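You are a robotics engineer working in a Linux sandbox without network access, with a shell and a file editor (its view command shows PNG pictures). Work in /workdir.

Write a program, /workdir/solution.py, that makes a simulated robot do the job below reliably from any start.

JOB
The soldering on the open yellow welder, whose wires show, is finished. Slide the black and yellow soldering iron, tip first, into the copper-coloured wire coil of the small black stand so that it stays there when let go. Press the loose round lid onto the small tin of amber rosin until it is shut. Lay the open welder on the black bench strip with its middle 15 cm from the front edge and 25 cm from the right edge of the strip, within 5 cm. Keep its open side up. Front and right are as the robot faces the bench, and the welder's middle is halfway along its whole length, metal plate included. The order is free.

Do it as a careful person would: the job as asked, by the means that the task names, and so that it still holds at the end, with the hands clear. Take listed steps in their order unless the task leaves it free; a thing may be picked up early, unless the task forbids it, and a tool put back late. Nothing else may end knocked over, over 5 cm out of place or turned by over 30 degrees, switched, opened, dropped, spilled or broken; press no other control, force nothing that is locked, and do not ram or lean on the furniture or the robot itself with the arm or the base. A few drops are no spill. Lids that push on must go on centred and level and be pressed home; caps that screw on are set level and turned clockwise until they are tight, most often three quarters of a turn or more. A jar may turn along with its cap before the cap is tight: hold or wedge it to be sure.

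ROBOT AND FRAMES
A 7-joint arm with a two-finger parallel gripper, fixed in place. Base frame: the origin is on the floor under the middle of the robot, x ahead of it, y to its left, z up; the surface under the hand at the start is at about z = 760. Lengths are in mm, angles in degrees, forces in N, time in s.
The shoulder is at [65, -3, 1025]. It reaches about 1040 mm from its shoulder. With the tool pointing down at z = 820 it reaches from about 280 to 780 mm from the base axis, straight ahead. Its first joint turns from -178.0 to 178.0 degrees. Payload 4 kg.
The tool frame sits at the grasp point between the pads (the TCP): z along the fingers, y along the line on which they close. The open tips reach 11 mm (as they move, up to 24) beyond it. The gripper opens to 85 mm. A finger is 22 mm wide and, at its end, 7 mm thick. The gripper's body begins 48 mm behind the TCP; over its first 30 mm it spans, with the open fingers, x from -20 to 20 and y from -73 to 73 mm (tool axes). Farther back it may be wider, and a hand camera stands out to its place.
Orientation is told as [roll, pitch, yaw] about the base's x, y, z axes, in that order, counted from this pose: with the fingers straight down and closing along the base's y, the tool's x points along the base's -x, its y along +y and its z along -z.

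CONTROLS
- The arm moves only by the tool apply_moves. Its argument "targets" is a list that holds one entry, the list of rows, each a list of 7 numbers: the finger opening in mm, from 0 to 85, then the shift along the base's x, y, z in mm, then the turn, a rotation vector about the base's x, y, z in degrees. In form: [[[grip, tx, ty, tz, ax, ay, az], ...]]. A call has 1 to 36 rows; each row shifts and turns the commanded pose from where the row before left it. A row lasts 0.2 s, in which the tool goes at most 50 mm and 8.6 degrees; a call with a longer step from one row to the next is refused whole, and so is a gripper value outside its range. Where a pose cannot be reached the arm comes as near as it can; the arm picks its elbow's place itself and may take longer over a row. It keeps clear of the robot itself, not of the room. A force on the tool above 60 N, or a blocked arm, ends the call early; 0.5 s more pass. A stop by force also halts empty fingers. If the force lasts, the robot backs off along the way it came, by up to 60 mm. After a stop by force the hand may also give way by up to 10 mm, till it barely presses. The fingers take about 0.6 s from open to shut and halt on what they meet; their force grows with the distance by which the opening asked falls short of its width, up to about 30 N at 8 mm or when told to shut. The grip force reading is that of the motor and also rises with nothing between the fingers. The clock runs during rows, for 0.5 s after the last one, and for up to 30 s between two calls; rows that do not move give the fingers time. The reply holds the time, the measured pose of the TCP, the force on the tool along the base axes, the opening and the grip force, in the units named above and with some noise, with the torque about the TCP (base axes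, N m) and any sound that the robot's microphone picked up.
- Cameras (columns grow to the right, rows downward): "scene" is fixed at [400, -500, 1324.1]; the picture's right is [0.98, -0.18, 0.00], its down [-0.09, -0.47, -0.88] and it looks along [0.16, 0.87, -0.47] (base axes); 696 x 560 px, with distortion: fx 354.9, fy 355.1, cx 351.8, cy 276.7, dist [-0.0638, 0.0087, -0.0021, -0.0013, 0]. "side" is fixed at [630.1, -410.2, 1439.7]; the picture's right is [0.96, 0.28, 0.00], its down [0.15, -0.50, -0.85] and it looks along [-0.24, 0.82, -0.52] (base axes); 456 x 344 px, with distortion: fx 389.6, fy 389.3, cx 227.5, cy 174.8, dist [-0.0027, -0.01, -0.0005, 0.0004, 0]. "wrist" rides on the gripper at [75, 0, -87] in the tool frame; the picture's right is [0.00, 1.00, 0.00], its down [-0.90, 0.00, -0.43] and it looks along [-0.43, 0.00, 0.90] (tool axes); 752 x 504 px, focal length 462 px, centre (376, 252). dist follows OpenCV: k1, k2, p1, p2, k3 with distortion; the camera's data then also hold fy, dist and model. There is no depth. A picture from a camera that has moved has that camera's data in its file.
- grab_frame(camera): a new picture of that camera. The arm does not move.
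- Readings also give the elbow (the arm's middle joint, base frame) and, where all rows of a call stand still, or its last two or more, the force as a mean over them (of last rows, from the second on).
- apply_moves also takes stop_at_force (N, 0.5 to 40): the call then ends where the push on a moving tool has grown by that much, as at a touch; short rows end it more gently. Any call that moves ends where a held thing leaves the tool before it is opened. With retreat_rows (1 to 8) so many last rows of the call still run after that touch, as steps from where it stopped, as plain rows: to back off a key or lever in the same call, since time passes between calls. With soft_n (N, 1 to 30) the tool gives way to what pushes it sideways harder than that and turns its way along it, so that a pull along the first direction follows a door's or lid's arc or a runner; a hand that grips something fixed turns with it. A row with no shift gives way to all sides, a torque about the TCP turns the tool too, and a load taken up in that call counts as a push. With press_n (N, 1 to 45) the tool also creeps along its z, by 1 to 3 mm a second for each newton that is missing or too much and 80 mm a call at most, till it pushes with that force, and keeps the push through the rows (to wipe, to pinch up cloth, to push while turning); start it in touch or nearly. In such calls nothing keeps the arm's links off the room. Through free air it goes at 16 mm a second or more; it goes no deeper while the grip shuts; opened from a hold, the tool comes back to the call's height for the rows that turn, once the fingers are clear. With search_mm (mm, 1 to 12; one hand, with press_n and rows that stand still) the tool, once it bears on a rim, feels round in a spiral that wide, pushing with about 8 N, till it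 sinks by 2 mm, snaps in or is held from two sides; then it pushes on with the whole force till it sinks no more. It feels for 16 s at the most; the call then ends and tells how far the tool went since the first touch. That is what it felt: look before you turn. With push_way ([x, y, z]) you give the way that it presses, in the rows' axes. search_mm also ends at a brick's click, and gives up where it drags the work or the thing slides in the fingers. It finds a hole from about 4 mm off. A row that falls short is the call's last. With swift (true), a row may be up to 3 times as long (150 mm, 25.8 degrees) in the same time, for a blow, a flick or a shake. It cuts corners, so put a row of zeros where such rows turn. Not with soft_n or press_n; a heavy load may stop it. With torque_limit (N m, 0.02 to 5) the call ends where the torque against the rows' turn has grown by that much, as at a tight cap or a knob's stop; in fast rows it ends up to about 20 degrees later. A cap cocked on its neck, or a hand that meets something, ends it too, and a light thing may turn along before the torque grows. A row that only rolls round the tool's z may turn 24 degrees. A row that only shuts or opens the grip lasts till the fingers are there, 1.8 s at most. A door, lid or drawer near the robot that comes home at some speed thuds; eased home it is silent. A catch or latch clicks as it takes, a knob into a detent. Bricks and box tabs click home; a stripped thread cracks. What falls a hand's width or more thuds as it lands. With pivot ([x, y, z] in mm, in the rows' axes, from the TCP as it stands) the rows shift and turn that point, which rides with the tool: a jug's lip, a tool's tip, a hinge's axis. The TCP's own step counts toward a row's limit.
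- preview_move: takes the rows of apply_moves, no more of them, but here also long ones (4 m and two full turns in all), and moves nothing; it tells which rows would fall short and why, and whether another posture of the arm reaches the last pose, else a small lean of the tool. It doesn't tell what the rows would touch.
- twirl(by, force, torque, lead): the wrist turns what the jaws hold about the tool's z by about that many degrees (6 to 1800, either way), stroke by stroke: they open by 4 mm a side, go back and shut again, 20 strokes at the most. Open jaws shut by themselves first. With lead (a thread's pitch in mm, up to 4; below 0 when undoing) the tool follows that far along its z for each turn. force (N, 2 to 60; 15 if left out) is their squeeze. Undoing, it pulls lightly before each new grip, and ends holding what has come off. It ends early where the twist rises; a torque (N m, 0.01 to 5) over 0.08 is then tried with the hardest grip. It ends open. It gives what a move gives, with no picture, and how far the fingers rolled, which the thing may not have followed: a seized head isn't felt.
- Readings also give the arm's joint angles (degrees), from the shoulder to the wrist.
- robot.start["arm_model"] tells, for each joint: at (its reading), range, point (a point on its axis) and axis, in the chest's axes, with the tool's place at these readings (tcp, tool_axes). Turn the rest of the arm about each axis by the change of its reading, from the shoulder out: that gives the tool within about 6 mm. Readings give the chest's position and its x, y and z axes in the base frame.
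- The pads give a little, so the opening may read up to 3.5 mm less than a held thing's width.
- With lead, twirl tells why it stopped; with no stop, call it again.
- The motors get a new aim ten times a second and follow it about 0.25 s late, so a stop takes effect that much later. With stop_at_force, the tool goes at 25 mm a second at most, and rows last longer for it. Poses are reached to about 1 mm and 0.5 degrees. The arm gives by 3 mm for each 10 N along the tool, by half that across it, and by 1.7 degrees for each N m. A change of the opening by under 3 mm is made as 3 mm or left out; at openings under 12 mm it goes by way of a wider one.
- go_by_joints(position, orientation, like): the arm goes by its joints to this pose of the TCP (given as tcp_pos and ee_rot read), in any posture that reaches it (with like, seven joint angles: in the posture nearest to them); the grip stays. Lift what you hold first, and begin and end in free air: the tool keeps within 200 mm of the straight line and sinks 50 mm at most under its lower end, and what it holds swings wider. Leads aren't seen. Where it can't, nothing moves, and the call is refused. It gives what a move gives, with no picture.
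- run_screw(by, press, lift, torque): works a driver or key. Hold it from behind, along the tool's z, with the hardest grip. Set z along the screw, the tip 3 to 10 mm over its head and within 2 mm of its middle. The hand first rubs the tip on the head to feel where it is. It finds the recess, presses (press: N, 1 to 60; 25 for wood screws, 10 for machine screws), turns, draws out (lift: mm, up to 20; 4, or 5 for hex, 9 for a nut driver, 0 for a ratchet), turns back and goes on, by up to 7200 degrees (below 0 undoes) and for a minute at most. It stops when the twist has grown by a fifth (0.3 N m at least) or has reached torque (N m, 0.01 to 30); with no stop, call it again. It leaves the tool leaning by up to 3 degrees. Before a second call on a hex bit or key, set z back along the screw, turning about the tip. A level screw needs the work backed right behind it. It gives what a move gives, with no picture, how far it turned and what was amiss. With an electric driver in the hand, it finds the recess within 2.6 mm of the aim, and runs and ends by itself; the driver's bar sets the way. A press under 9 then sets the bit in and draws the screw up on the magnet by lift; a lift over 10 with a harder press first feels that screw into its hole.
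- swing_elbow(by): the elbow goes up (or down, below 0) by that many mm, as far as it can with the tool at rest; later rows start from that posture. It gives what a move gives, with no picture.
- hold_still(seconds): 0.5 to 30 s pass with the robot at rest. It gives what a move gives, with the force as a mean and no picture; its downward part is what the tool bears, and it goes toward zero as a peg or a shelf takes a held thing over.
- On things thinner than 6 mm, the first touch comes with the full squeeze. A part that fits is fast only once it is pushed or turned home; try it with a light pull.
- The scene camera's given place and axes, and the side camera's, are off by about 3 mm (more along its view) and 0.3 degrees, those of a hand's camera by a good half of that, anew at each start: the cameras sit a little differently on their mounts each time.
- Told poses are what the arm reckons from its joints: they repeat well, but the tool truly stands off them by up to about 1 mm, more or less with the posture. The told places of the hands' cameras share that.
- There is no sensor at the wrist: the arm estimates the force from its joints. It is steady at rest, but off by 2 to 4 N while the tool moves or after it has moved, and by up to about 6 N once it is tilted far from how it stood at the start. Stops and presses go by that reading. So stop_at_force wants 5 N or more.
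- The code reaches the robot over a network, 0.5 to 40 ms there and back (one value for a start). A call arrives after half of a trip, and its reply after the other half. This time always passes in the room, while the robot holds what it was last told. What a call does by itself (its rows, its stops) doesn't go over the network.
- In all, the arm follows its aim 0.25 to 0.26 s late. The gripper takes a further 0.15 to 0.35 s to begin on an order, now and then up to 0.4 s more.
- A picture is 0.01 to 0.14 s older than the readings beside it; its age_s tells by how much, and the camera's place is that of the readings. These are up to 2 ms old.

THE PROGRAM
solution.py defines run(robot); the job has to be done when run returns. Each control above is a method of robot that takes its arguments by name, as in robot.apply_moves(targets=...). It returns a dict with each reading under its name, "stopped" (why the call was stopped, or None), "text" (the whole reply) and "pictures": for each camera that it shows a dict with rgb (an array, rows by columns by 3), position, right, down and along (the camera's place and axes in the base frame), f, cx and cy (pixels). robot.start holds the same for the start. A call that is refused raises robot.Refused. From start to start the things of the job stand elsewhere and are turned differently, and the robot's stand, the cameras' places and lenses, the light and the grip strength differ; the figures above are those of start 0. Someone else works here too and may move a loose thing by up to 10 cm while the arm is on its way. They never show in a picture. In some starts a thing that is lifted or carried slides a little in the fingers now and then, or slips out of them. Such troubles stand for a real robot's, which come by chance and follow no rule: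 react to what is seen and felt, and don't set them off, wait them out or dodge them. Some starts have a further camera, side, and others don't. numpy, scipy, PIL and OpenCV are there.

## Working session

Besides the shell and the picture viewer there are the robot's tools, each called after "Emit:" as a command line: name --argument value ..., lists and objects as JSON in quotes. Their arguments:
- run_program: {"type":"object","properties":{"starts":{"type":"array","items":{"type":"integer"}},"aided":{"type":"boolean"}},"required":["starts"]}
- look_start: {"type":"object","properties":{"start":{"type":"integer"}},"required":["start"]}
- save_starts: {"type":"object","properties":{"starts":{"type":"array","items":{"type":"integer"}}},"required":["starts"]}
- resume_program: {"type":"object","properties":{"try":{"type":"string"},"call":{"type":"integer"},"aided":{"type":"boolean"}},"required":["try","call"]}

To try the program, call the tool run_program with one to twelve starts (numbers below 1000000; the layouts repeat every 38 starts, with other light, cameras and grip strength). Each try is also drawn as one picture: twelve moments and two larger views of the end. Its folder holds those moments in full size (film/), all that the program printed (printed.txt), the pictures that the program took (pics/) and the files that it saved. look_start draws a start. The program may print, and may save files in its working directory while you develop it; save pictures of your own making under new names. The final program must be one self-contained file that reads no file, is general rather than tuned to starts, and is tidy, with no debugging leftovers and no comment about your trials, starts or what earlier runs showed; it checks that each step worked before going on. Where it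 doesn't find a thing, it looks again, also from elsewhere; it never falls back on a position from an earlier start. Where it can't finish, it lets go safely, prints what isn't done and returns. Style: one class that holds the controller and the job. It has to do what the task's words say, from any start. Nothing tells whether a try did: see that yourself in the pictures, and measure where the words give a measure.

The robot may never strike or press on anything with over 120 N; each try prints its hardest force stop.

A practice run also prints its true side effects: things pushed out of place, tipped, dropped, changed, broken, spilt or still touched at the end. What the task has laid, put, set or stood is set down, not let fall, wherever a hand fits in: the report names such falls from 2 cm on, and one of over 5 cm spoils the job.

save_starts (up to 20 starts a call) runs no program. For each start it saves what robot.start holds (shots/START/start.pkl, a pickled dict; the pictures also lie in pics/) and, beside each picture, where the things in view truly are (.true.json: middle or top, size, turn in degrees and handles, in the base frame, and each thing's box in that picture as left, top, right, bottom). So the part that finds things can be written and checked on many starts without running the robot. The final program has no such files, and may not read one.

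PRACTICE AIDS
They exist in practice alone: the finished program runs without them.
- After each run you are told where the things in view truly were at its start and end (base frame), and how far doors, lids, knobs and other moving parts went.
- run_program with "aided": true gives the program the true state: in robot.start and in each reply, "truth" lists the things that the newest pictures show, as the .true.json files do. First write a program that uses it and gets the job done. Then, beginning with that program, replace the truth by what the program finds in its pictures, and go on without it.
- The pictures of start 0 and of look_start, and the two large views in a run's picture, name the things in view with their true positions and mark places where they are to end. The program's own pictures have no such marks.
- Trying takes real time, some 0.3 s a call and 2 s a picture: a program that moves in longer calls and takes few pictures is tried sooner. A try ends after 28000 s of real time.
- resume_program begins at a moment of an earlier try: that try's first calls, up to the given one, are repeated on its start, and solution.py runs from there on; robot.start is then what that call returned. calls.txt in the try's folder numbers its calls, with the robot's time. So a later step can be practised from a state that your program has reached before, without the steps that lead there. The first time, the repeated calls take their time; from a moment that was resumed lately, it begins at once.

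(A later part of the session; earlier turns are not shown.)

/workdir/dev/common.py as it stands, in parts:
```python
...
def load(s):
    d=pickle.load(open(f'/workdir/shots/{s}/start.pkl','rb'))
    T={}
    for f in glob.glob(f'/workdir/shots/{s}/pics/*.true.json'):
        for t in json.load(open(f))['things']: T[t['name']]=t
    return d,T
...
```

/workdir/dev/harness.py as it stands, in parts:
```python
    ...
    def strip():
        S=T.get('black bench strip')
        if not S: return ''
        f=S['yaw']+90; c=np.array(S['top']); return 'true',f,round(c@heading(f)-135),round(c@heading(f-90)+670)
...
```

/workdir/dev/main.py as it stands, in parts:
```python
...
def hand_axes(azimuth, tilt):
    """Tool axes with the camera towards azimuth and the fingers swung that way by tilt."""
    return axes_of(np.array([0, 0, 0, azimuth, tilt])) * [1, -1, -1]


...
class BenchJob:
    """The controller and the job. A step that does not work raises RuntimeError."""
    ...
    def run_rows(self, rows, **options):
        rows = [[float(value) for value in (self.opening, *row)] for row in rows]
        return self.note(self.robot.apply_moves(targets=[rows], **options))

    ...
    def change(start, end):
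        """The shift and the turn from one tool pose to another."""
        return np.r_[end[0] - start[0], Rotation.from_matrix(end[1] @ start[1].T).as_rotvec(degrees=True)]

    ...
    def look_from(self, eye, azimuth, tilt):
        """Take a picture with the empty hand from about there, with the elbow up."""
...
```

Emit:
run_program --starts '[0,27,7,10,2]' --aided true

```text
start 0: the program crashed; ended at 4 s after 1 calls; force stops 0; side effects: none; picture: runs/012_start0/film.png
truly, at the start (base frame, mm): soldering iron middle [462.0, 290.0, 773.0], turned 54.0 degrees; iron stand coil top [318.0, 530.0, 795.0], turned -136.0 degrees; rosin tin middle [125.0, 513.0, 770.0], turned -166.0 degrees; open welder middle [646.0, 330.0, 786.0], turned -34.0 degrees; black bench strip top [187.0, 527.0, 760.0], turned -45.0 degrees; iron stand middle [297.0, 509.0, 804.0], turned -45.0 degrees; short screw middle [484.0, 477.0, 762.0], turned -25.0 degrees; long-nose pliers middle [516.0, 564.0, 766.0], turned 10.0 degrees; heater plate middle [322.0, 664.0, 771.0], turned -47.0 degrees; pliers handle middle [488.0, 587.0, 766.0], turned to 0.0 degrees (shut 0.0, open 28.0); rosin tin lid middle [57.0, 580.0, 764.0], turned -45.0 degrees
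truly, at the end (base frame, mm): soldering iron middle [462.0, 290.0, 773.0], turned 54.0 degrees; iron stand coil top [318.0, 530.0, 795.0], turned -136.0 degrees; rosin tin middle [125.0, 513.0, 770.0], turned -166.0 degrees; open welder middle [646.0, 330.0, 786.0], turned -34.0 degrees; black bench strip top [187.0, 527.0, 760.0], turned -45.0 degrees; short screw middle [484.0, 477.0, 762.0], turned -25.0 degrees; short screw middle [585.0, 502.0, 762.0], turned -49.0 degrees; housing screw middle [614.0, 476.0, 762.0], turned 85.0 degrees; housing screw middle [603.0, 492.0, 762.0], turned 42.0 degrees; solder wire middle [661.0, 431.0, 761.0], turned -45.0 degrees; long-nose pliers middle [516.0, 564.0, 766.0], turned 10.0 degrees; pliers handle middle [488.0, 587.0, 766.0], turned to 0.0 degrees (shut 0.0, open 28.0); iron stand middle [297.0, 509.0, 804.0], turned -45.0 degrees; insulation offcut middle [703.0, 278.0, 761.0], turned -33.0 degrees; iron cord middle [714.0, 538.0, 1037.0]; stripped cord end middle [690.0, 241.0, 763.0], turned 162.0 degrees
truly, parts that move: pliers handle turns from 0 (shut) to 28 (open) degrees: 0 at the start, 0 to 0 on the way, 0 at the end
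Traceback (most recent call last):
  File "solution.py", line 1009, in run
    job.move(cage+65*UP,axes); job.look(); job.move(cage,axes,12); st['n']=0; job.set_opening(op); job.run_rows(np.zeros((2,6))); out=[job.width,st['n']]; t0=time.time()
    ~~~~~~~~^^^^^^^^^^^^^^^^^
  File "solution.py", line 432, in move
    self.require(np.linalg.norm(miss) < 4, "a pose was out of reach")
    ~~~~~~~~~~~~^^^^^^^^^^^^^^^^^^^^^^^^^^^^^^^^^^^^^^^^^^^^^^^^^^^^^
  File "solution.py", line 397, in require
    raise RuntimeError(trouble)
RuntimeError: a pose was out of reach

start 27: the program ran to its end; ended at 152 s after 112 calls; force stops 0; side effects: none; picture: runs/012_start27/film.png
truly, at the start (base frame, mm): soldering iron middle [531.0, -122.0, 773.0], turned 9.0 degrees; iron stand coil top [600.0, 149.0, 795.0], turned 179.0 degrees; rosin tin middle [571.0, 457.0, 770.0], turned 159.0 degrees; open welder middle [690.0, -224.0, 786.0], turned -79.0 degrees; black bench strip top [505.0, 240.0, 760.0], turned -90.0 degrees; short screw middle [680.0, -5.0, 762.0], turned -70.0 degrees; iron stand middle [570.0, 150.0, 804.0], turned -90.0 degrees; long-nose pliers middle [764.0, 33.0, 766.0], turned -35.0 degrees; short screw middle [769.0, -59.0, 762.0], turned -94.0 degrees; housing screw middle [771.0, -97.0, 762.0], turned 40.0 degrees; housing screw middle [774.0, -78.0, 762.0], turned -3.0 degrees; solder wire middle [772.0, -163.0, 761.0], turned -90.0 degrees; pliers handle middle [760.0, 70.0, 766.0], turned to 0.0 degrees (shut 0.0, open 28.0); stripped cord end middle [659.0, -318.0, 763.0], turned 117.0 degrees; iron cord middle [885.0, -125.0, 1037.0]; short screw middle [800.0, -119.0, 762.0], turned -73.0 degrees
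truly, at the end (base frame, mm): soldering iron middle [520.0, -124.0, 773.0], turned 7.0 degrees; iron stand coil top [600.0, 149.0, 795.0], turned 179.0 degrees; rosin tin middle [571.0, 457.0, 770.0], turned 159.0 degrees; open welder middle [698.0, -224.0, 786.0], turned -78.0 degrees; black bench strip top [505.0, 240.0, 760.0], turned -90.0 degrees; solder wire middle [772.0, -163.0, 761.0], turned -90.0 degrees; housing screw middle [771.0, -97.0, 762.0], turned 40.0 degrees; insulation offcut middle [694.0, -300.0, 761.0], turned -78.0 degrees; housing screw middle [774.0, -78.0, 762.0], turned -3.0 degrees; nut middle [832.0, -255.0, 761.0], turned -157.0 degrees; short screw middle [768.0, -59.0, 762.0], turned -93.0 degrees; nut middle [860.0, -191.0, 761.0], turned 22.0 degrees; long bolt middle [841.0, -271.0, 763.0], turned 161.0 degrees; nut middle [862.0, -214.0, 761.0], turned -154.0 degrees; stripped cord end middle [659.0, -318.0, 763.0], turned 117.0 degrees; long bolt middle [839.0, -294.0, 763.0], turned -152.0 degrees
truly, parts that move: pliers handle turns from 0 (shut) to 28 (open) degrees: 0 at the start, 0 to 0 on the way, 0 at the end

start 7: the program crashed; ended at 3 s after 1 calls; force stops 0; side effects: none; picture: runs/012_start7/film.png
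truly, at the start (base frame, mm): soldering iron middle [426.0, 254.0, 773.0], turned 54.0 degrees; iron stand coil top [283.0, 494.0, 795.0], turned -136.0 degrees; rosin tin middle [206.0, 307.0, 770.0], turned 162.0 degrees; open welder middle [611.0, 294.0, 786.0], turned -34.0 degrees; black bench strip top [152.0, 491.0, 760.0], turned -45.0 degrees; iron cord middle [679.0, 502.0, 1037.0]; short screw middle [449.0, 442.0, 762.0], turned -25.0 degrees; iron stand middle [262.0, 474.0, 804.0], turned -45.0 degrees; solder wire middle [625.0, 395.0, 761.0], turned -45.0 degrees; short screw middle [550.0, 467.0, 762.0], turned -49.0 degrees; housing screw middle [578.0, 441.0, 762.0], turned 85.0 degrees; long-nose pliers middle [481.0, 529.0, 766.0], turned 10.0 degrees; housing screw middle [567.0, 457.0, 762.0], turned 42.0 degrees; stripped cord end middle [655.0, 206.0, 763.0], turned 162.0 degrees
truly, at the end (base frame, mm): soldering iron middle [426.0, 254.0, 773.0], turned 54.0 degrees; iron stand coil top [283.0, 494.0, 795.0], turned -136.0 degrees; rosin tin middle [206.0, 307.0, 770.0], turned 162.0 degrees; open welder middle [611.0, 294.0, 786.0], turned -34.0 degrees; black bench strip top [152.0, 491.0, 760.0], turned -45.0 degrees; solder wire middle [625.0, 395.0, 761.0], turned -45.0 degrees; short screw middle [449.0, 442.0, 762.0], turned -25.0 degrees; housing screw middle [578.0, 441.0, 762.0], turned 85.0 degrees; housing screw middle [567.0, 457.0, 762.0], turned 42.0 degrees; insulation offcut middle [667.0, 243.0, 761.0], turned -33.0 degrees; short screw middle [550.0, 467.0, 762.0], turned -49.0 degrees; stripped cord end middle [655.0, 206.0, 763.0], turned 162.0 degrees; short screw middle [615.0, 447.0, 762.0], turned -28.0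 degrees; iron cord middle [679.0, 502.0, 1037.0]; long-nose pliers middle [481.0, 529.0, 766.0], turned 10.0 degrees; cord tail middle [710.0, 197.0, 766.0]
truly, parts that move: pliers handle turns from 0 (shut) to 28 (open) degrees: 0 at the start, 0 to 0 on the way, 0 at the end
Traceback (most recent call last):
  File "solution.py", line 1009, in run
    job.move(cage+65*UP,axes); job.look(); job.move(cage,axes,12); st['n']=0; job.set_opening(op); job.run_rows(np.zeros((2,6))); out=[job.width,st['n']]; t0=time.time()
    ~~~~~~~~^^^^^^^^^^^^^^^^^
  File "solution.py", line 432, in move
    self.require(np.linalg.norm(miss) < 4, "a pose was out of reach")
    ~~~~~~~~~~~~^^^^^^^^^^^^^^^^^^^^^^^^^^^^^^^^^^^^^^^^^^^^^^^^^^^^^
  File "solution.py", line 397, in require
    raise RuntimeError(trouble)
RuntimeError: a pose was out of reach

start 10: the program crashed; ended at 4 s after 1 calls; force stops 0; side effects: none; picture: runs/012_start10/film.png
truly, at the start (base frame, mm): soldering iron middle [461.0, 361.0, 773.0], turned 54.0 degrees; iron stand coil top [318.0, 601.0, 795.0], turned -136.0 degrees; rosin tin middle [203.0, 616.0, 770.0], turned 128.0 degrees; open welder middle [646.0, 401.0, 786.0], turned -34.0 degrees; black bench strip top [187.0, 598.0, 760.0], turned -45.0 degrees; rosin tin lid middle [56.0, 651.0, 764.0], turned -45.0 degrees
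truly, at the end (base frame, mm): soldering iron middle [461.0, 361.0, 773.0], turned 54.0 degrees; iron stand coil top [318.0, 601.0, 795.0], turned -136.0 degrees; rosin tin middle [203.0, 616.0, 770.0], turned 128.0 degrees; open welder middle [646.0, 401.0, 786.0], turned -34.0 degrees; black bench strip top [187.0, 598.0, 760.0], turned -45.0 degrees; short screw middle [484.0, 548.0, 762.0], turned -25.0 degrees; iron stand middle [297.0, 580.0, 804.0], turned -45.0 degrees; long-nose pliers middle [516.0, 635.0, 766.0], turned 10.0 degrees; housing screw middle [613.0, 547.0, 762.0], turned 85.0 degrees; pliers handle middle [488.0, 657.0, 766.0], turned to 0.0 degrees (shut 0.0, open 28.0); solder wire middle [660.0, 502.0, 761.0], turned -45.0 degrees; short screw middle [650.0, 553.0, 762.0], turned -28.0 degrees; stripped cord end middle [690.0, 312.0, 763.0], turned 162.0 degrees; iron cord middle [714.0, 609.0, 1037.0]; heater plate middle [322.0, 735.0, 771.0], turned -47.0 degrees; heater plate middle [384.0, 771.0, 771.0], turned -45.0 degrees
truly, parts that move: pliers handle turns from 0 (shut) to 28 (open) degrees: 0 at the start, 0 to 0 on the way, 0 at the end
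Traceback (most recent call last):
  File "solution.py", line 1009, in run
    job.move(cage+65*UP,axes); job.look(); job.move(cage,axes,12); st['n']=0; job.set_opening(op); job.run_rows(np.zeros((2,6))); out=[job.width,st['n']]; t0=time.time()
    ~~~~~~~~^^^^^^^^^^^^^^^^^
  File "solution.py", line 432, in move
    self.require(np.linalg.norm(miss) < 4, "a pose was out of reach")
    ~~~~~~~~~~~~^^^^^^^^^^^^^^^^^^^^^^^^^^^^^^^^^^^^^^^^^^^^^^^^^^^^^
  File "solution.py", line 397, in require
    raise RuntimeError(trouble)
RuntimeError: a pose was out of reach

start 2: the program crashed; ended at 4 s after 1 calls; force stops 0; side effects: none; picture: runs/012_start2/film.png
truly, at the start (base frame, mm): soldering iron middle [462.0, 290.0, 773.0], turned 54.0 degrees; iron stand coil top [318.0, 530.0, 795.0], turned -136.0 degrees; rosin tin middle [270.0, 341.0, 770.0], turned 117.0 degrees; open welder middle [646.0, 330.0, 786.0], turned -34.0 degrees; black bench strip top [187.0, 527.0, 760.0], turned -45.0 degrees; iron stand middle [297.0, 509.0, 804.0], turned -45.0 degrees; short screw middle [484.0, 478.0, 762.0], turned -25.0 degrees; heater plate middle [322.0, 664.0, 771.0], turned -47.0 degrees; long-nose pliers middle [516.0, 564.0, 766.0], turned 10.0 degrees; rosin tin lid middle [56.0, 580.0, 764.0], turned -45.0 degrees; pliers handle middle [488.0, 587.0, 766.0], turned to 0.0 degrees (shut 0.0, open 28.0); heater plate middle [384.0, 700.0, 771.0], turned -45.0 degrees; short screw middle [585.0, 503.0, 762.0], turned -49.0 degrees; housing screw middle [602.0, 492.0, 762.0], turned 42.0 degrees; housing screw middle [613.0, 476.0, 762.0], turned 85.0 degrees
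truly, at the end (base frame, mm): soldering iron middle [462.0, 290.0, 773.0], turned 54.0 degrees; iron stand coil top [318.0, 530.0, 795.0], turned -136.0 degrees; rosin tin middle [270.0, 341.0, 770.0], turned 117.0 degrees; open welder middle [646.0, 330.0, 786.0], turned -34.0 degrees; black bench strip top [187.0, 527.0, 760.0], turned -45.0 degrees; short screw middle [484.0, 478.0, 762.0], turned -25.0 degrees; short screw middle [585.0, 503.0, 762.0], turned -49.0 degrees; housing screw middle [613.0, 476.0, 762.0], turned 85.0 degrees; housing screw middle [602.0, 492.0, 762.0], turned 42.0 degrees; long-nose pliers middle [516.0, 564.0, 766.0], turned 10.0 degrees; pliers handle middle [488.0, 587.0, 766.0], turned to 0.0 degrees (shut 0.0, open 28.0); iron stand middle [297.0, 509.0, 804.0], turned -45.0 degrees; stripped cord end middle [690.0, 242.0, 763.0], turned 162.0 degrees; iron cord middle [714.0, 538.0, 1037.0]; nut middle [743.0, 474.0, 761.0], turned 67.0 degrees; nut middle [763.0, 432.0, 761.0], turned 110.0 degrees
truly, parts that move: pliers handle turns from 0 (shut) to 28 (open) degrees: 0 at the start, 0 to 0 on the way, 0 at the end
Traceback (most recent call last):
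  File "solution.py", line 1009, in run
    job.move(cage+65*UP,axes); job.look(); job.move(cage,axes,12); st['n']=0; job.set_opening(op); job.run_rows(np.zeros((2,6))); out=[job.width,st['n']]; t0=time.time()
    ~~~~~~~~^^^^^^^^^^^^^^^^^
  File "solution.py", line 432, in move
    self.require(np.linalg.norm(miss) < 4, "a pose was out of reach")
    ~~~~~~~~~~~~^^^^^^^^^^^^^^^^^^^^^^^^^^^^^^^^^^^^^^^^^^^^^^^^^^^^^
  File "solution.py", line 397, in require
    raise RuntimeError(trouble)
RuntimeError: a pose was out of reach
```

```bash
cd /workdir/runs; for r in 012*; do sed "s/$/ $r/" $r/log.txt; done | sort -s -k1,1n -k2,2n | sed 's/012_start/s/' | paste - - 
```

```text
-1 0 61.9 0 1 2 4 2 1 0 61.9 -1 116 s27	-1 0 61.9 0 0 2 2 2 2 0 61.9 0 102 s27
-1 58 61.9 0 0 2 1 1 1 0 61.9 -1 109 s27	-1 58 61.9 0 0 1 1 1 1 0 61.9 0 101 s27
12 0 61.9 0 0 2 2 2 2 1 61.9 1 92 s27	12 0 61.9 0 0 1 1 2 1 0 61.9 0 89 s27
12 58 61.9 0 0 1 1 1 1 0 61.9 0 92 s27	12 58 61.9 0 0 2 2 2 2 0 61.9 1 94 s27
```

```bash
cd /workdir/runs; for r in 007* 008* 009*; do echo "== $r"; awk '/lay_welder\/hover/{f=1} f&&/apply/{print} f&&/release\/set_opening/{exit}' $r/log.txt | tail -n +3 | sed -e 's/ q \[[^]]*\]*//' -e 's/  */ /g' -e 's/apply [a-z_]*\///' -e 's/: the force.*//' | cut -d' ' -f3- | cut -c1-100; done
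```

```text
== 007_start1
take/move [670.1 406.9 788.2] F [-1. -0.4 -0.1] w 85.3
settle/move [669.4 406.8 784.7] F [-0.5 0.2 0.1] w 85.3
take/set_opening [669.8 407. 786.4] F [-0.9 -0.6 3.2] w 61.9
carry/move [669.6 406.6 806.6] F [-0.7 0.3 -3.9] w 61.9
carry/move [526.1 299.8 808.5] F [1.9 0.6 0.4] w 61.9
carry/move [526.4 300.2 808.6] F [ 0.2 0.1 -2.6] w 61.9 !! stopped in row 2
release/set_opening [527.6 300.3 808.3] F [-0.1 -0.2 -0.5] w 85.3
== 008_start15
feel/move [598.3 407.5 785.9] F [ 1.8 -1.4 1.6] w 85.3
take/set_opening [598.3 407.4 786. ] F [ 1.7 -0.8 1.6] w 62.1
carry/move [599.1 407.5 809.9] F [ 3.8 -0.9 2. ] w 62.1
carry/move [456.7 300.4 809.3] F [ 1.5 -0.3 1.1] w 62.1
feel/move [457.4 300.6 809.4] F [ 2.2 0.1 -1.7] w 62.1 !! stopped in row 3
feel/move [457.9 300.8 809.3] F [ 2.2 -0.7 -1.5] w 62.1 !! stopped in row 4
release/set_opening [458.1 300.9 809.3] F [ 2.2 -1.2 0.7] w 85.3
== 008_start27
feel/move [ 710.4 -185.3 785. ] F [0.5 0.9 1.6] w 84.7
take/set_opening [ 710.7 -184.9 785.4] F [0.8 1. 1.8] w 61.9
carry/move [ 710.9 -185. 806.8] F [ 0.4 1.5 -5. ] w 61.9
carry/move [ 534.3 -160.9 807.4] F [ 1.7 1.9 -3. ] w 61.9
feel/move [ 534.6 -161.2 785.5] F [ 2. 1.6 -0.7] w 61.9 !! stopped in row 7
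feel/move [ 534.6 -161.3 785.4] F [1.9 1.6 1. ] w 61.9
release/set_opening [ 534.2 -161.3 784.1] F [2.5 1.9 1.6] w 85.2
== 008_start3
feel/move [ 661.2 -186.7 785. ] F [-0.5 0.5 0.8] w 85.3
take/set_opening [ 661. -186.8 785.1] F [-0.5 0.5 0.6] w 61.9
carry/move [ 661.2 -187.1 807. ] F [ 0.2 0.7 -2.8] w 61.9
carry/move [ 480.1 -163.3 807.1] F [ 1. 1.6 -3.7] w 61.9
feel/move [ 478.8 -163.6 785.2] F [ 1.7 1.5 -1.5] w 61.9 !! stopped in row 7
feel/move [ 479.4 -164. 785. ] F [1.8 1.1 2.1] w 61.9
release/set_opening [ 479.1 -163.9 785. ] F [1.5 1.4 1.3] w 85.3
== 008_start8
feel/move [704.2 370.8 785.9] F [ 0. 1.1 -0.2] w 85.1
take/set_opening [704.5 370.7 785.9] F [-2. 2.6 0.4] w 62.1
carry/move [704.2 371.1 809. ] F [-0.6 0.3 -4. ] w 62.1
carry/move [561.5 259.3 809. ] F [ 1.3 -0.4 -4.5] w 62.1
feel/move [561.9 259.6 806.3] F [-1. 1.2 -3.4] w 62.1 !! stopped in row 3
feel/move [561.8 259.9 806.3] F [-2. 1.1 -2.9] w 62.1 !! stopped in row 5
release/set_opening [562. 260. 806.5] F [-1.5 0.8 -0.5] w 85.1
== 009_start0
feel/move [635.4 371.8 784.3] F [ 0.2 -0.1 1.1] w 85.3
take/set_opening [635. 372.4 784.7] F [-1. -0.4 0.2] w 62.0
carry/move [635.6 372.3 805.7] F [-0.3 -0.3 -4.4] w 62.0
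carry/move [490.5 263.2 805.2] F [ 0.2 -0.4 -3.9] w 62.0
feel/move [491. 263.6 784.5] F [-0.8 1.4 -3.2] w 62.0 !! stopped in row 7
feel/move [491.2 263.6 784.5] F [ 0.2 0.6 -1.2] w 62.0
release/set_opening [491.1 263.2 782.6] F [0. 1. 0.4] w 85.3
== 009_start10
feel/move [633.7 442.5 784.9] F [ 1. -0.6 1. ] w 85.2
take/set_opening [633.8 442.8 785.2] F [-2.6 0. 2.1] w 64.1
carry/move [634.1 442.3 806.2] F [ 0. -2.3 -3.6] w 64.1
carry/move [489. 332.7 805.9] F [ 0.2 -2.6 -2.6] w 64.1
feel/move [489. 332.6 785.6] F [ 0.8 -0.3 1.1] w 64.1
release/set_opening [488.9 332.3 785.6] F [ 0.7 -1.2 -1.1] w 85.2
== 009_start2
feel/move [634.2 372.2 784. ] F [-0.1 -0.3 1. ] w 84.8
take/set_opening [634.1 371.9 784.2] F [0.8 0.3 1.2] w 64.0
carry/move [634.4 372. 806.4] F [ 0.2 -0.7 -3.5] w 62.1
carry/move [492.3 263. 806.4] F [ 0. -0.6 -3.9] w 62.1
feel/move [493.6 262.2 784.6] F [-1.1 -0.3 -0.6] w 62.1 !! stopped in row 7
feel/move [492.9 262.1 784.7] F [0.6 0. 2.9] w 62.1
release/set_opening [492.5 262.2 784.8] F [-0.5 -0.1 1.2] w 85.1
== 009_start27
feel/move [ 710.1 -184.4 785.5] F [0.7 0.2 1. ] w 84.7
take/set_opening [ 710.2 -184.2 785.9] F [-1.9 2.9 1.1] w 61.9
carry/move [ 710.5 -185.2 807.9] F [ 0.5 1.4 -4.4] w 61.9
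carry/move [ 533.7 -160.3 807.6] F [ 2.2 1.4 -3. ] w 61.9
feel/move [ 534.2 -160.9 786.1] F [0.1 1.4 0.5] w 61.9
release/set_opening [ 534.1 -160.9 784.1] F [0.3 1.6 0.7] w 85.2
== 009_start5
feel/move [632.2 373.5 784.5] F [3. 1. 2.1] w 85.0
take/set_opening [632.9 372.5 784.7] F [2.7 0. 1.7] w 65.5
carry/move [632.3 373.3 806.6] F [ 2.2 1.4 -2.7] w 65.5
carry/move [490.9 258.4 809.1] F [3.5 2.7 5.8] w 61.9
feel/move [490.2 257.8 808.8] F [1.2 1.8 1.7] w 61.9 !! stopped in row 3
feel/move [490.7 258.2 808.8] F [1. 1.7 3.3] w 61.9 !! stopped in row 4
release/set_opening [490.7 258.3 808.9] F [1.9 2. 3.1] w 85.0
== 009_start7
feel/move [599.5 335.6 785.3] F [-1.7 1.4 1.2] w 84.7
take/set_opening [599.4 335.6 785.4] F [-3.7 0.2 1.6] w 62.0
carry/move [600. 335.7 807.9] F [ 0.1 -0.1 -3.7] w 62.0
carry/move [457.9 224.8 807.9] F [-1.3 3.4 -1.3] w 62.0
feel/move [457.7 224.8 785.7] F [-1.2 0.9 -0.5] w 62.0 !! stopped in row 8
feel/move [457.9 224.7 785.6] F [-0.3 2. 6.3] w 62.0
release/set_opening [457. 223.7 785.7] F [-0.8 2.1 2.6] w 84.7
```

```bash
cd /workdir/dev; grep -E "^[0-9]+ " ../runs/009_start0/log.txt | awk '{print $1,$2,$4}' | grep -E "take/set|release/move|press" | tr '\n' ';'; tail -3 ../runs/009_start0/calls.txt | cut -c1-100; wc -l ../runs/009_start0/calls.txt; cat > x_look.py <<'E'

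def run(robot):
    job=BenchJob(robot); N={}
    for c in ((775,430),(775,470),(810,440)):
        job.look_from(np.array([c[0]-90,c[1]-55,960.]),31,53)
        for t in robot.hold_still(seconds=0.5)['truth']:
            if t['name']=='nut': N[tuple(t['centre'])]=(t['yaw'],t['tilt'])
    print(N)
E
cat main.py x_look.py > ../solution.py
```

```text
31 43.1 take_lid/take/set_opening;39 51.2 shut_tin/put_lid_on/press_down;42 54.2 put_lid_on/release/move;51 62.8 press_lid/hover/move;52 64.1 press_lid/hover/move;53 65.8 shut_tin/press_lid/press_down;54 68.8 shut_tin/press_lid/press_down;55 70.5 shut_tin/press_lid/move;69 90.4 take_iron/take/set_opening;89 114.8 slide_iron/release/move;105 143.0 lay_welder/take/set_opening;111 154.2 lay_down/release/move;120 177.0 s go_by_joints
121 177.7 s apply_moves
122 177.8 s grab_frame
122 ../runs/009_start0/calls.txt
```

Emit:
resume_program --try "009_start0" --call 120 --aided true

```text
start 0: the program ran to its end; ended at 184 s after 14 calls; force stops 0; side effects: none; picture: runs/013_start0/film.png
truly, at the start (base frame, mm): soldering iron middle [462.0, 290.0, 773.0], turned 54.0 degrees; iron stand coil top [318.0, 530.0, 795.0], turned -136.0 degrees; rosin tin middle [125.0, 513.0, 770.0], turned -166.0 degrees; open welder middle [646.0, 330.0, 786.0], turned -34.0 degrees; black bench strip top [187.0, 527.0, 760.0], turned -45.0 degrees; iron stand middle [297.0, 509.0, 804.0], turned -45.0 degrees; short screw middle [484.0, 477.0, 762.0], turned -25.0 degrees; long-nose pliers middle [516.0, 564.0, 766.0], turned 10.0 degrees; heater plate middle [322.0, 664.0, 771.0], turned -47.0 degrees; pliers handle middle [488.0, 587.0, 766.0], turned to 0.0 degrees (shut 0.0, open 28.0); rosin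 tin lid middle [57.0, 580.0, 764.0], turned -45.0 degrees
truly, at the end (base frame, mm): soldering iron middle [265.0, 479.0, 840.0], turned -49.0 degrees; iron stand coil top [318.0, 530.0, 795.0], turned -136.0 degrees; rosin tin middle [125.0, 514.0, 770.0], turned -166.0 degrees; open welder middle [503.0, 222.0, 786.0], turned -34.0 degrees; black bench strip top [187.0, 527.0, 760.0], turned -45.0 degrees; nut middle [763.0, 414.0, 761.0], turned -149.0 degrees; nut middle [768.0, 408.0, 761.0], turned -112.0 degrees; long bolt middle [786.0, 403.0, 763.0], turned -154.0 degrees; nut middle [763.0, 432.0, 761.0], turned 110.0 degrees; nut middle [775.0, 433.0, 761.0], turned 68.0 degrees; long bolt middle [802.0, 385.0, 763.0], turned -105.0 degrees; nut middle [760.0, 458.0, 761.0], turned -109.0 degrees; long bolt middle [807.0, 370.0, 763.0], turned 74.0 degrees; nut middle [743.0, 474.0, 761.0], turned 67.0 degrees; clamp ring middle [835.0, 409.0, 768.0], turned -71.0 degrees; fibre gasket middle [839.0, 445.0, 767.0], turned -30.0 degrees
truly, parts that move: pliers handle turns from 0 (shut) to 28 (open) degrees: 0 at the start, 0 to 0 on the way, -0 at the end
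{(763.0, 414.0, 761.0): (-149.0, 0), (768.0, 408.0, 761.0): (-112.0, 0), (763.0, 432.0, 761.0): (110.0, 0), (775.0, 433.0, 761.0): (68.0, 0), (760.0, 458.0, 761.0): (-109.0, 0), (743.0, 474.0, 761.0): (67.0, 0)}
```

```bash
cd /workdir; python3 - <<'E'
import json,glob,numpy as np
for s in range(38):
    o=[]
    for c in('scene','side'):
        f=glob.glob(f'shots/{s}/pics/000_{c}.json')
        if f:
            p=np.array(json.load(open(f[0]))['position']); 
            if np.linalg.norm(p-[60,0,1025])<950: o.append((c[:2],*p.round().astype(int).tolist()))
    print(s,*o,end=' | ')
E
echo; cd dev; python3 - <<'E'
import cv2,glob,numpy as np
a=cv2.imread('/workdir/runs/009_start5/pics/000_scene.png'); fs=sorted(glob.glob('/workdir/runs/009_start5/film/*.png')); b=cv2.imread(fs[1]); 
print(glob.glob('/workdir/runs/009_start5/pics/000*'))
cv2.imwrite('/workdir/pics/a.png',np.hstack([cv2.resize(a,(500,400)),b]))
E
```

```text
0 ('sc', 400, -500, 1324) ('si', 630, -410, 1440) | 1 ('sc', 400, -500, 1324) | 2 ('sc', 400, -500, 1324) | 3 ('sc', 50, -500, 1484) | 4 ('sc', 400, -650, 1324) | 5 ('sc', 220, 650, 1484) | 6 ('sc', 50, 650, 1324) | 7 ('sc', 50, 650, 1324) | 8 ('sc', 220, 650, 1484) | 9 ('sc', 220, -650, 1484) | 10 ('sc', 400, 500, 1484) ('si', -383, 611, 1498) | 11 ('sc', 50, 650, 1484) | 12 ('sc', 220, 650, 1484) ('si', -143, 609, 1697) | 13 ('sc', 400, 500, 1484) ('si', 683, -393, 1475) | 14 ('sc', 220, 650, 1324) | 15 ('sc', 400, -500, 1324) | 16 ('sc', 50, -650, 1484) ('si', -435, 429, 1470) | 17 ('sc', 220, 650, 1484) ('si', -332, 685, 1489) | 18 ('sc', 220, 650, 1324) | 19 ('sc', 400, 650, 1484) | 20 ('sc', 50, 650, 1324) | 21 ('sc', 220, -650, 1324) | 22 ('sc', 400, 500, 1484) ('si', -222, 456, 1724) | 23 ('sc', 50, 650, 1324) | 24 ('sc', 220, 650, 1484) |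 25 ('sc', 220, -650, 1324) | 26 ('sc', 400, 500, 1484) | 27 ('sc', 50, -500, 1324) | 28 ('sc', 400, -500, 1324) | 29 ('sc', 400, -500, 1324) | 30 ('sc', 220, -650, 1484) | 31 ('sc', 220, 650, 1324) | 32 ('sc', 220, 650, 1484) | 33 ('sc', 400, 650, 1324) | 34 ('sc', 50, 650, 1324) | 35 ('sc', 50, 650, 1484) | 36 ('sc', 400, -500, 1484) | 37 ('sc', 400, 650, 1324) | 
['/workdir/runs/009_start5/pics/000_scene.png', '/workdir/runs/009_start5/pics/000_wrist.json', '/workdir/runs/009_start5/pics/000_scene.json', '/workdir/runs/009_start5/pics/000_wrist.png', '/workdir/runs/009_start5/pics/000_side.json', '/workdir/runs/009_start5/pics/000_side.png']
```

View /workdir/pics/a.png

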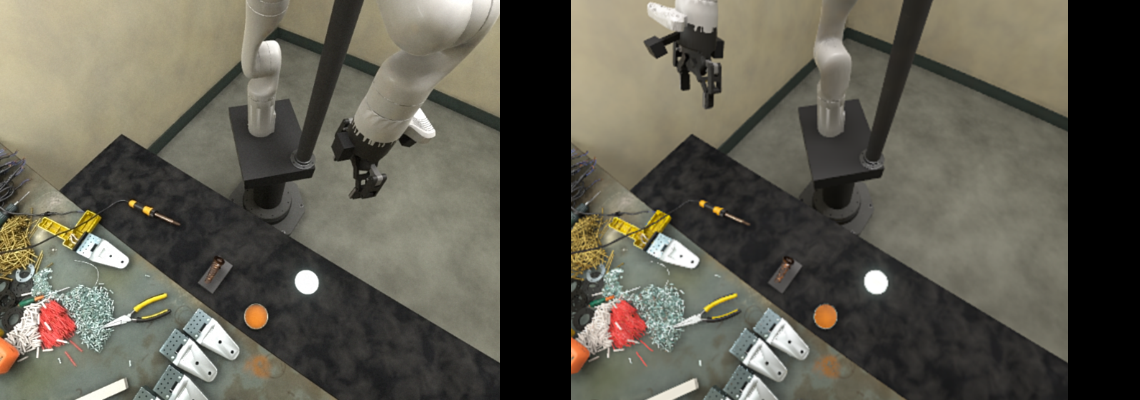

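```bash
cd /workdir/dev; grep -h refused ../runs/009_start{0,2,7,10}/log.txt | python3 -c "
import sys,re
for l in sys.stdin: print(re.sub(r'(\.\d)\d+',r'\1',l[24:]).strip())" | cut -c1-170; sed -n 11,15p ../runs/009_start5/calls.txt; cat > x_look.py <<'E'

def run(robot):
    job=BenchJob(robot)
    tcp=np.array([14.2,641.8,1088]); axes=hand_axes(59.2,28)
    print(robot.start['joint angles'],robot.start['elbow'])
    ch=job.change(job.aim,(tcp,axes))
    print(robot.preview_move(targets=[[[85,*map(float,ch/8)]]*8])['text'])
    print(job.run_rows([ch/7]*7)['text'])
    try: print(job.run_rows([ch/14]*4)['text'])
    except Exception as e: print(e)
E
cat main.py x_look.py > ../solution.py
```

```text
{'position': [14.2, 641.8, 1087.9], 'orientation': [0.0, 27.9, -120.7], 'like': [103.0, 15, 0, 100, 0, 50, -43.8]} it found no way there; nothing moved
{'position': [19.6, 523.9, 960.0], 'orientation': [0.0, 24.0, -121.7], 'like': [104.3, 15, 0, 100, 0, 50, -46.1]} it found no way there; nothing moved
{'position': [86.4, 462.1, 960.0], 'orientation': [2.5e-14, 24.0, -124.4], 'like': [97.1, 15, 0, 100, 0, 50, -41.6]} it found no way there; nothing moved
{'position': [87.9, 459.3, 960.0], 'orientation': [0.0, 24.0, -124.5], 'like': [96.9, 15, 0, 100, 0, 50, -41.5]} it found no way there; nothing moved
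{'position': [88.1, 460.6, 960.0], 'orientation': [0.0, 23.9, -124.5], 'like': [96.9, 15, 0, 100, 0, 50, -41.4]} it found no way there; nothing moved
{'position': [16.3, 643.9, 1087.9], 'orientation': [0.0, 28.0, -120.8], 'like': [102.8, 15, 0, 100, 0, 50, -43.6]} it found no way there; nothing moved
{'position': [22.1, 523.6, 960.0], 'orientation': [0.0, 23.9, -121.6], 'like': [104.0, 15, 0, 100, 0, 50, -45.7]} it found no way there; nothing moved
{'position': [69.9, 475.1, 1087.9], 'orientation': [0.0, 28.0, -123.0], 'like': [101.0, 15, 0, 100, 0, 50, -44.1]} it found no way there; nothing moved
{'position': [-98.3, 642.8, 1087.9], 'orientation': [0.0, 28.0, -117.3], 'like': [113.6, 15, 0, 100, 0, 50, -51.0]} it found no way there; nothing moved
{'position': [-14.5, 609.8, 1087.9], 'orientation': [0.0, 28.0, -120.1], 'like': [106.9, 15, 0, 100, 0, 50, -47.0]} it found no way there; nothing moved
{'position': [-9.6, 485.1, 960.0], 'orientation': [0.0, 23.9, -120.8], 'like': [109.5, 15, 0, 100, 0, 50, -50.4]} it found no way there; nothing moved
{'position': [36.3, 438.4, 1087.9], 'orientation': [0.0, 28.0, -122.0], 'like': [107.7, 15, 0, 100, 0, 50, -49.7]} it found no way there; nothing moved
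{'position': [-131.1, 606.9, 1087.9], 'orientation': [0.0, 28.0, -116.4], 'like': [118.2, 15, 0, 100, 0, 50, -54.6]} it found no way there; nothing moved
{'position': [390.4, 268.0, 988.6], 'orientation': [0.0, 54.9, 155.0], 'like': [74.9, 15, 0, 100, 0, 50, -99.9]} it found no way there; nothing moved
{'position': [48.6, 673.6, 1087.9], 'orientation': [0.0, 28.0, -121.8], 'like': [99.0, 15, 0, 100, 0, 50, -40.9]} it found no way there; nothing moved
{'position': [19.0, 594.6, 960.0], 'orientation': [0.0, 23.9, -121.5], 'like': [102.3, 15, 0, 100, 0, 50, -43.9]} it found no way there; nothing moved
11 18.6 s apply_moves
12 18.6 s grab_frame
13 20.1 s apply_moves
14 24.9 s go_by_joints
15 25.6 s apply_moves
```

Emit:
resume_program --try "009_start5" --call 12

```text
start 5: the program ran to its end; ended at 21 s after 3 calls; force stops 0; side effects: none; picture: runs/014_start5/film.png
truly, at the start (base frame, mm): soldering iron middle [462.0, 290.0, 773.0], turned 54.0 degrees; iron stand coil top [318.0, 530.0, 795.0], turned -136.0 degrees; rosin tin middle [210.0, 637.0, 770.0], turned -119.0 degrees; open welder middle [646.0, 330.0, 786.0], turned -34.0 degrees; black bench strip top [187.0, 527.0, 760.0], turned -45.0 degrees; rosin tin lid middle [56.0, 580.0, 764.0], turned -45.0 degrees; iron stand middle [297.0, 509.0, 804.0], turned -45.0 degrees
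truly, at the end (base frame, mm): soldering iron middle [462.0, 290.0, 773.0], turned 54.0 degrees; iron stand coil top [318.0, 530.0, 795.0], turned -136.0 degrees; rosin tin middle [210.0, 637.0, 770.0], turned -119.0 degrees; open welder middle [646.0, 330.0, 786.0], turned -34.0 degrees; black bench strip top [187.0, 527.0, 760.0], turned -45.0 degrees; rosin tin lid middle [56.0, 580.0, 764.0], turned -45.0 degrees; iron stand middle [297.0, 509.0, 804.0], turned -45.0 degrees; heater plate middle [322.0, 664.0, 771.0], turned -47.0 degrees; heater plate middle [384.0, 700.0, 771.0], turned -45.0 degrees
truly, parts that move: pliers handle turns from 0 (shut) to 28 (open) degrees: 0 at the start, 0 to 0 on the way, 0 at the end
[83.2, 7.7, -1.3, 97.0, 18.1, 52.4, -39.9] [71.9, 55.0, 1442.1]
every row is in reach
t: 19.5
tcp_pos: [171.7, 484.7, 1087.8]
ee_rot: [-0.2, 27.8, -127.0]
contact_force: [5.1, 2.2, 1.3]
ft_torque: [-0.39, 0.78, 0.18]
gripper_width: 85.0
gripper_force: 0.0
joint angles: [87.7, 8.9, 2.2, 95.6, 17.7, 52.8, -40.5]
elbow: [67.8, 65.1, 1440.1]
joints allow a turn about the tool's z of: [60.0, -220.0]
chest position: [0.2, 0.1, 1024.9]
chest axes: [[1.0, 0.0, -0.0001], [0.0, 1.0, 0.0], [0.0001, 0.0, 1.0]]
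stops so far: 1
stopped in row 2: the arm was blocked (arm near the robot's body); the commanded pose is now the measured one
t: 20.6
tcp_pos: [152.6, 503.7, 1088.7]
ee_rot: [-0.3, 27.8, -126.5]
contact_force: [3.4, 0.8, 2.6]
ft_torque: [-0.16, 0.66, 0.12]
gripper_width: 85.0
gripper_force: 0.0
joint angles: [89.4, 11.1, 1.0, 92.6, 18.7, 54.2, -42.9]
elbow: [66.1, 81.2, 1438.0]
joints allow a turn about the tool's z of: [10.0, -230.0]
chest position: [0.1, 0.1, 1024.9]
chest axes: [[1.0, 0.0, 0.0], [0.0, 1.0, 0.0], [0.0, 0.0, 1.0]]
stops so far: 2
stopped in row 3: the arm was blocked (arm near the robot's body); the commanded pose is now the measured one
```

```bash
cd /workdir/dev; python3 - <<'E'
import json,numpy as np,cv2,pickle
c=json.load(open('/workdir/runs/009_start5/pics/000_scene.json'))
def ray(u,v): return np.array(c['along'])+np.array(c['right'])*(u-c['cx'])/c['f']+np.array(c['down'])*(v-c['cy'])/c['f']
for u,v in((422,226),(365,180)):
    r=ray(u,v); print(np.array(c['position'])+r*(740-c['position'][2])/r[2])
ims=[]
for s in (0,2,7,10,3,14,27,33):
    im=cv2.resize(cv2.imread(f'/workdir/shots/{s}/pics/000_scene.png'),(400,320)); cv2.putText(im,str(s),(5,25),0,0.8,(0,255,0),2); ims.append(im)
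cv2.imwrite('/workdir/pics/a.png',np.vstack([np.hstack(ims[:4]),np.hstack(ims[4:])]))
s=pickle.load(open('/workdir/shots/5/start.pkl','rb')); print([k for k in s]); print(s['text'][-300:]); print(s['arm_model'].keys() if hasattr(s['arm_model'],'keys') else '')
E
```

```text
[-49.44754057 186.91009202 740.        ]
[ 59.34934775  15.22838085 740.        ]
['stopped', 'text', 't', 'tcp_pos', 'ee_rot', 'contact_force', 'ft_torque', 'gripper_width', 'gripper_force', 'joint angles', 'elbow', 'chest position', 'chest axes', 'pictures', 'arm_model']
, 0.0, 0.1]
contact_force: [0.0, 0.0, 0.0]
ft_torque: [0.0, 0.0, 0.0]
gripper_width: 85.0
gripper_force: 0.0
joint angles: [92.4, 17.4, -11.2, 85.4, 3.4, 77.5, 76.2]
elbow: [60.0, 125.0, 1427.0]
chest position: [0.1, 0.1, 1024.9]
chest axes: [[1.0, 0.0004, 0.0], [-0.0004, 1.0, 0.0], [0.0, 0.0, 1.0]]
dict_keys(['at', 'range', 'point', 'axis', 'slides', 'tcp', 'tool_axes'])
```

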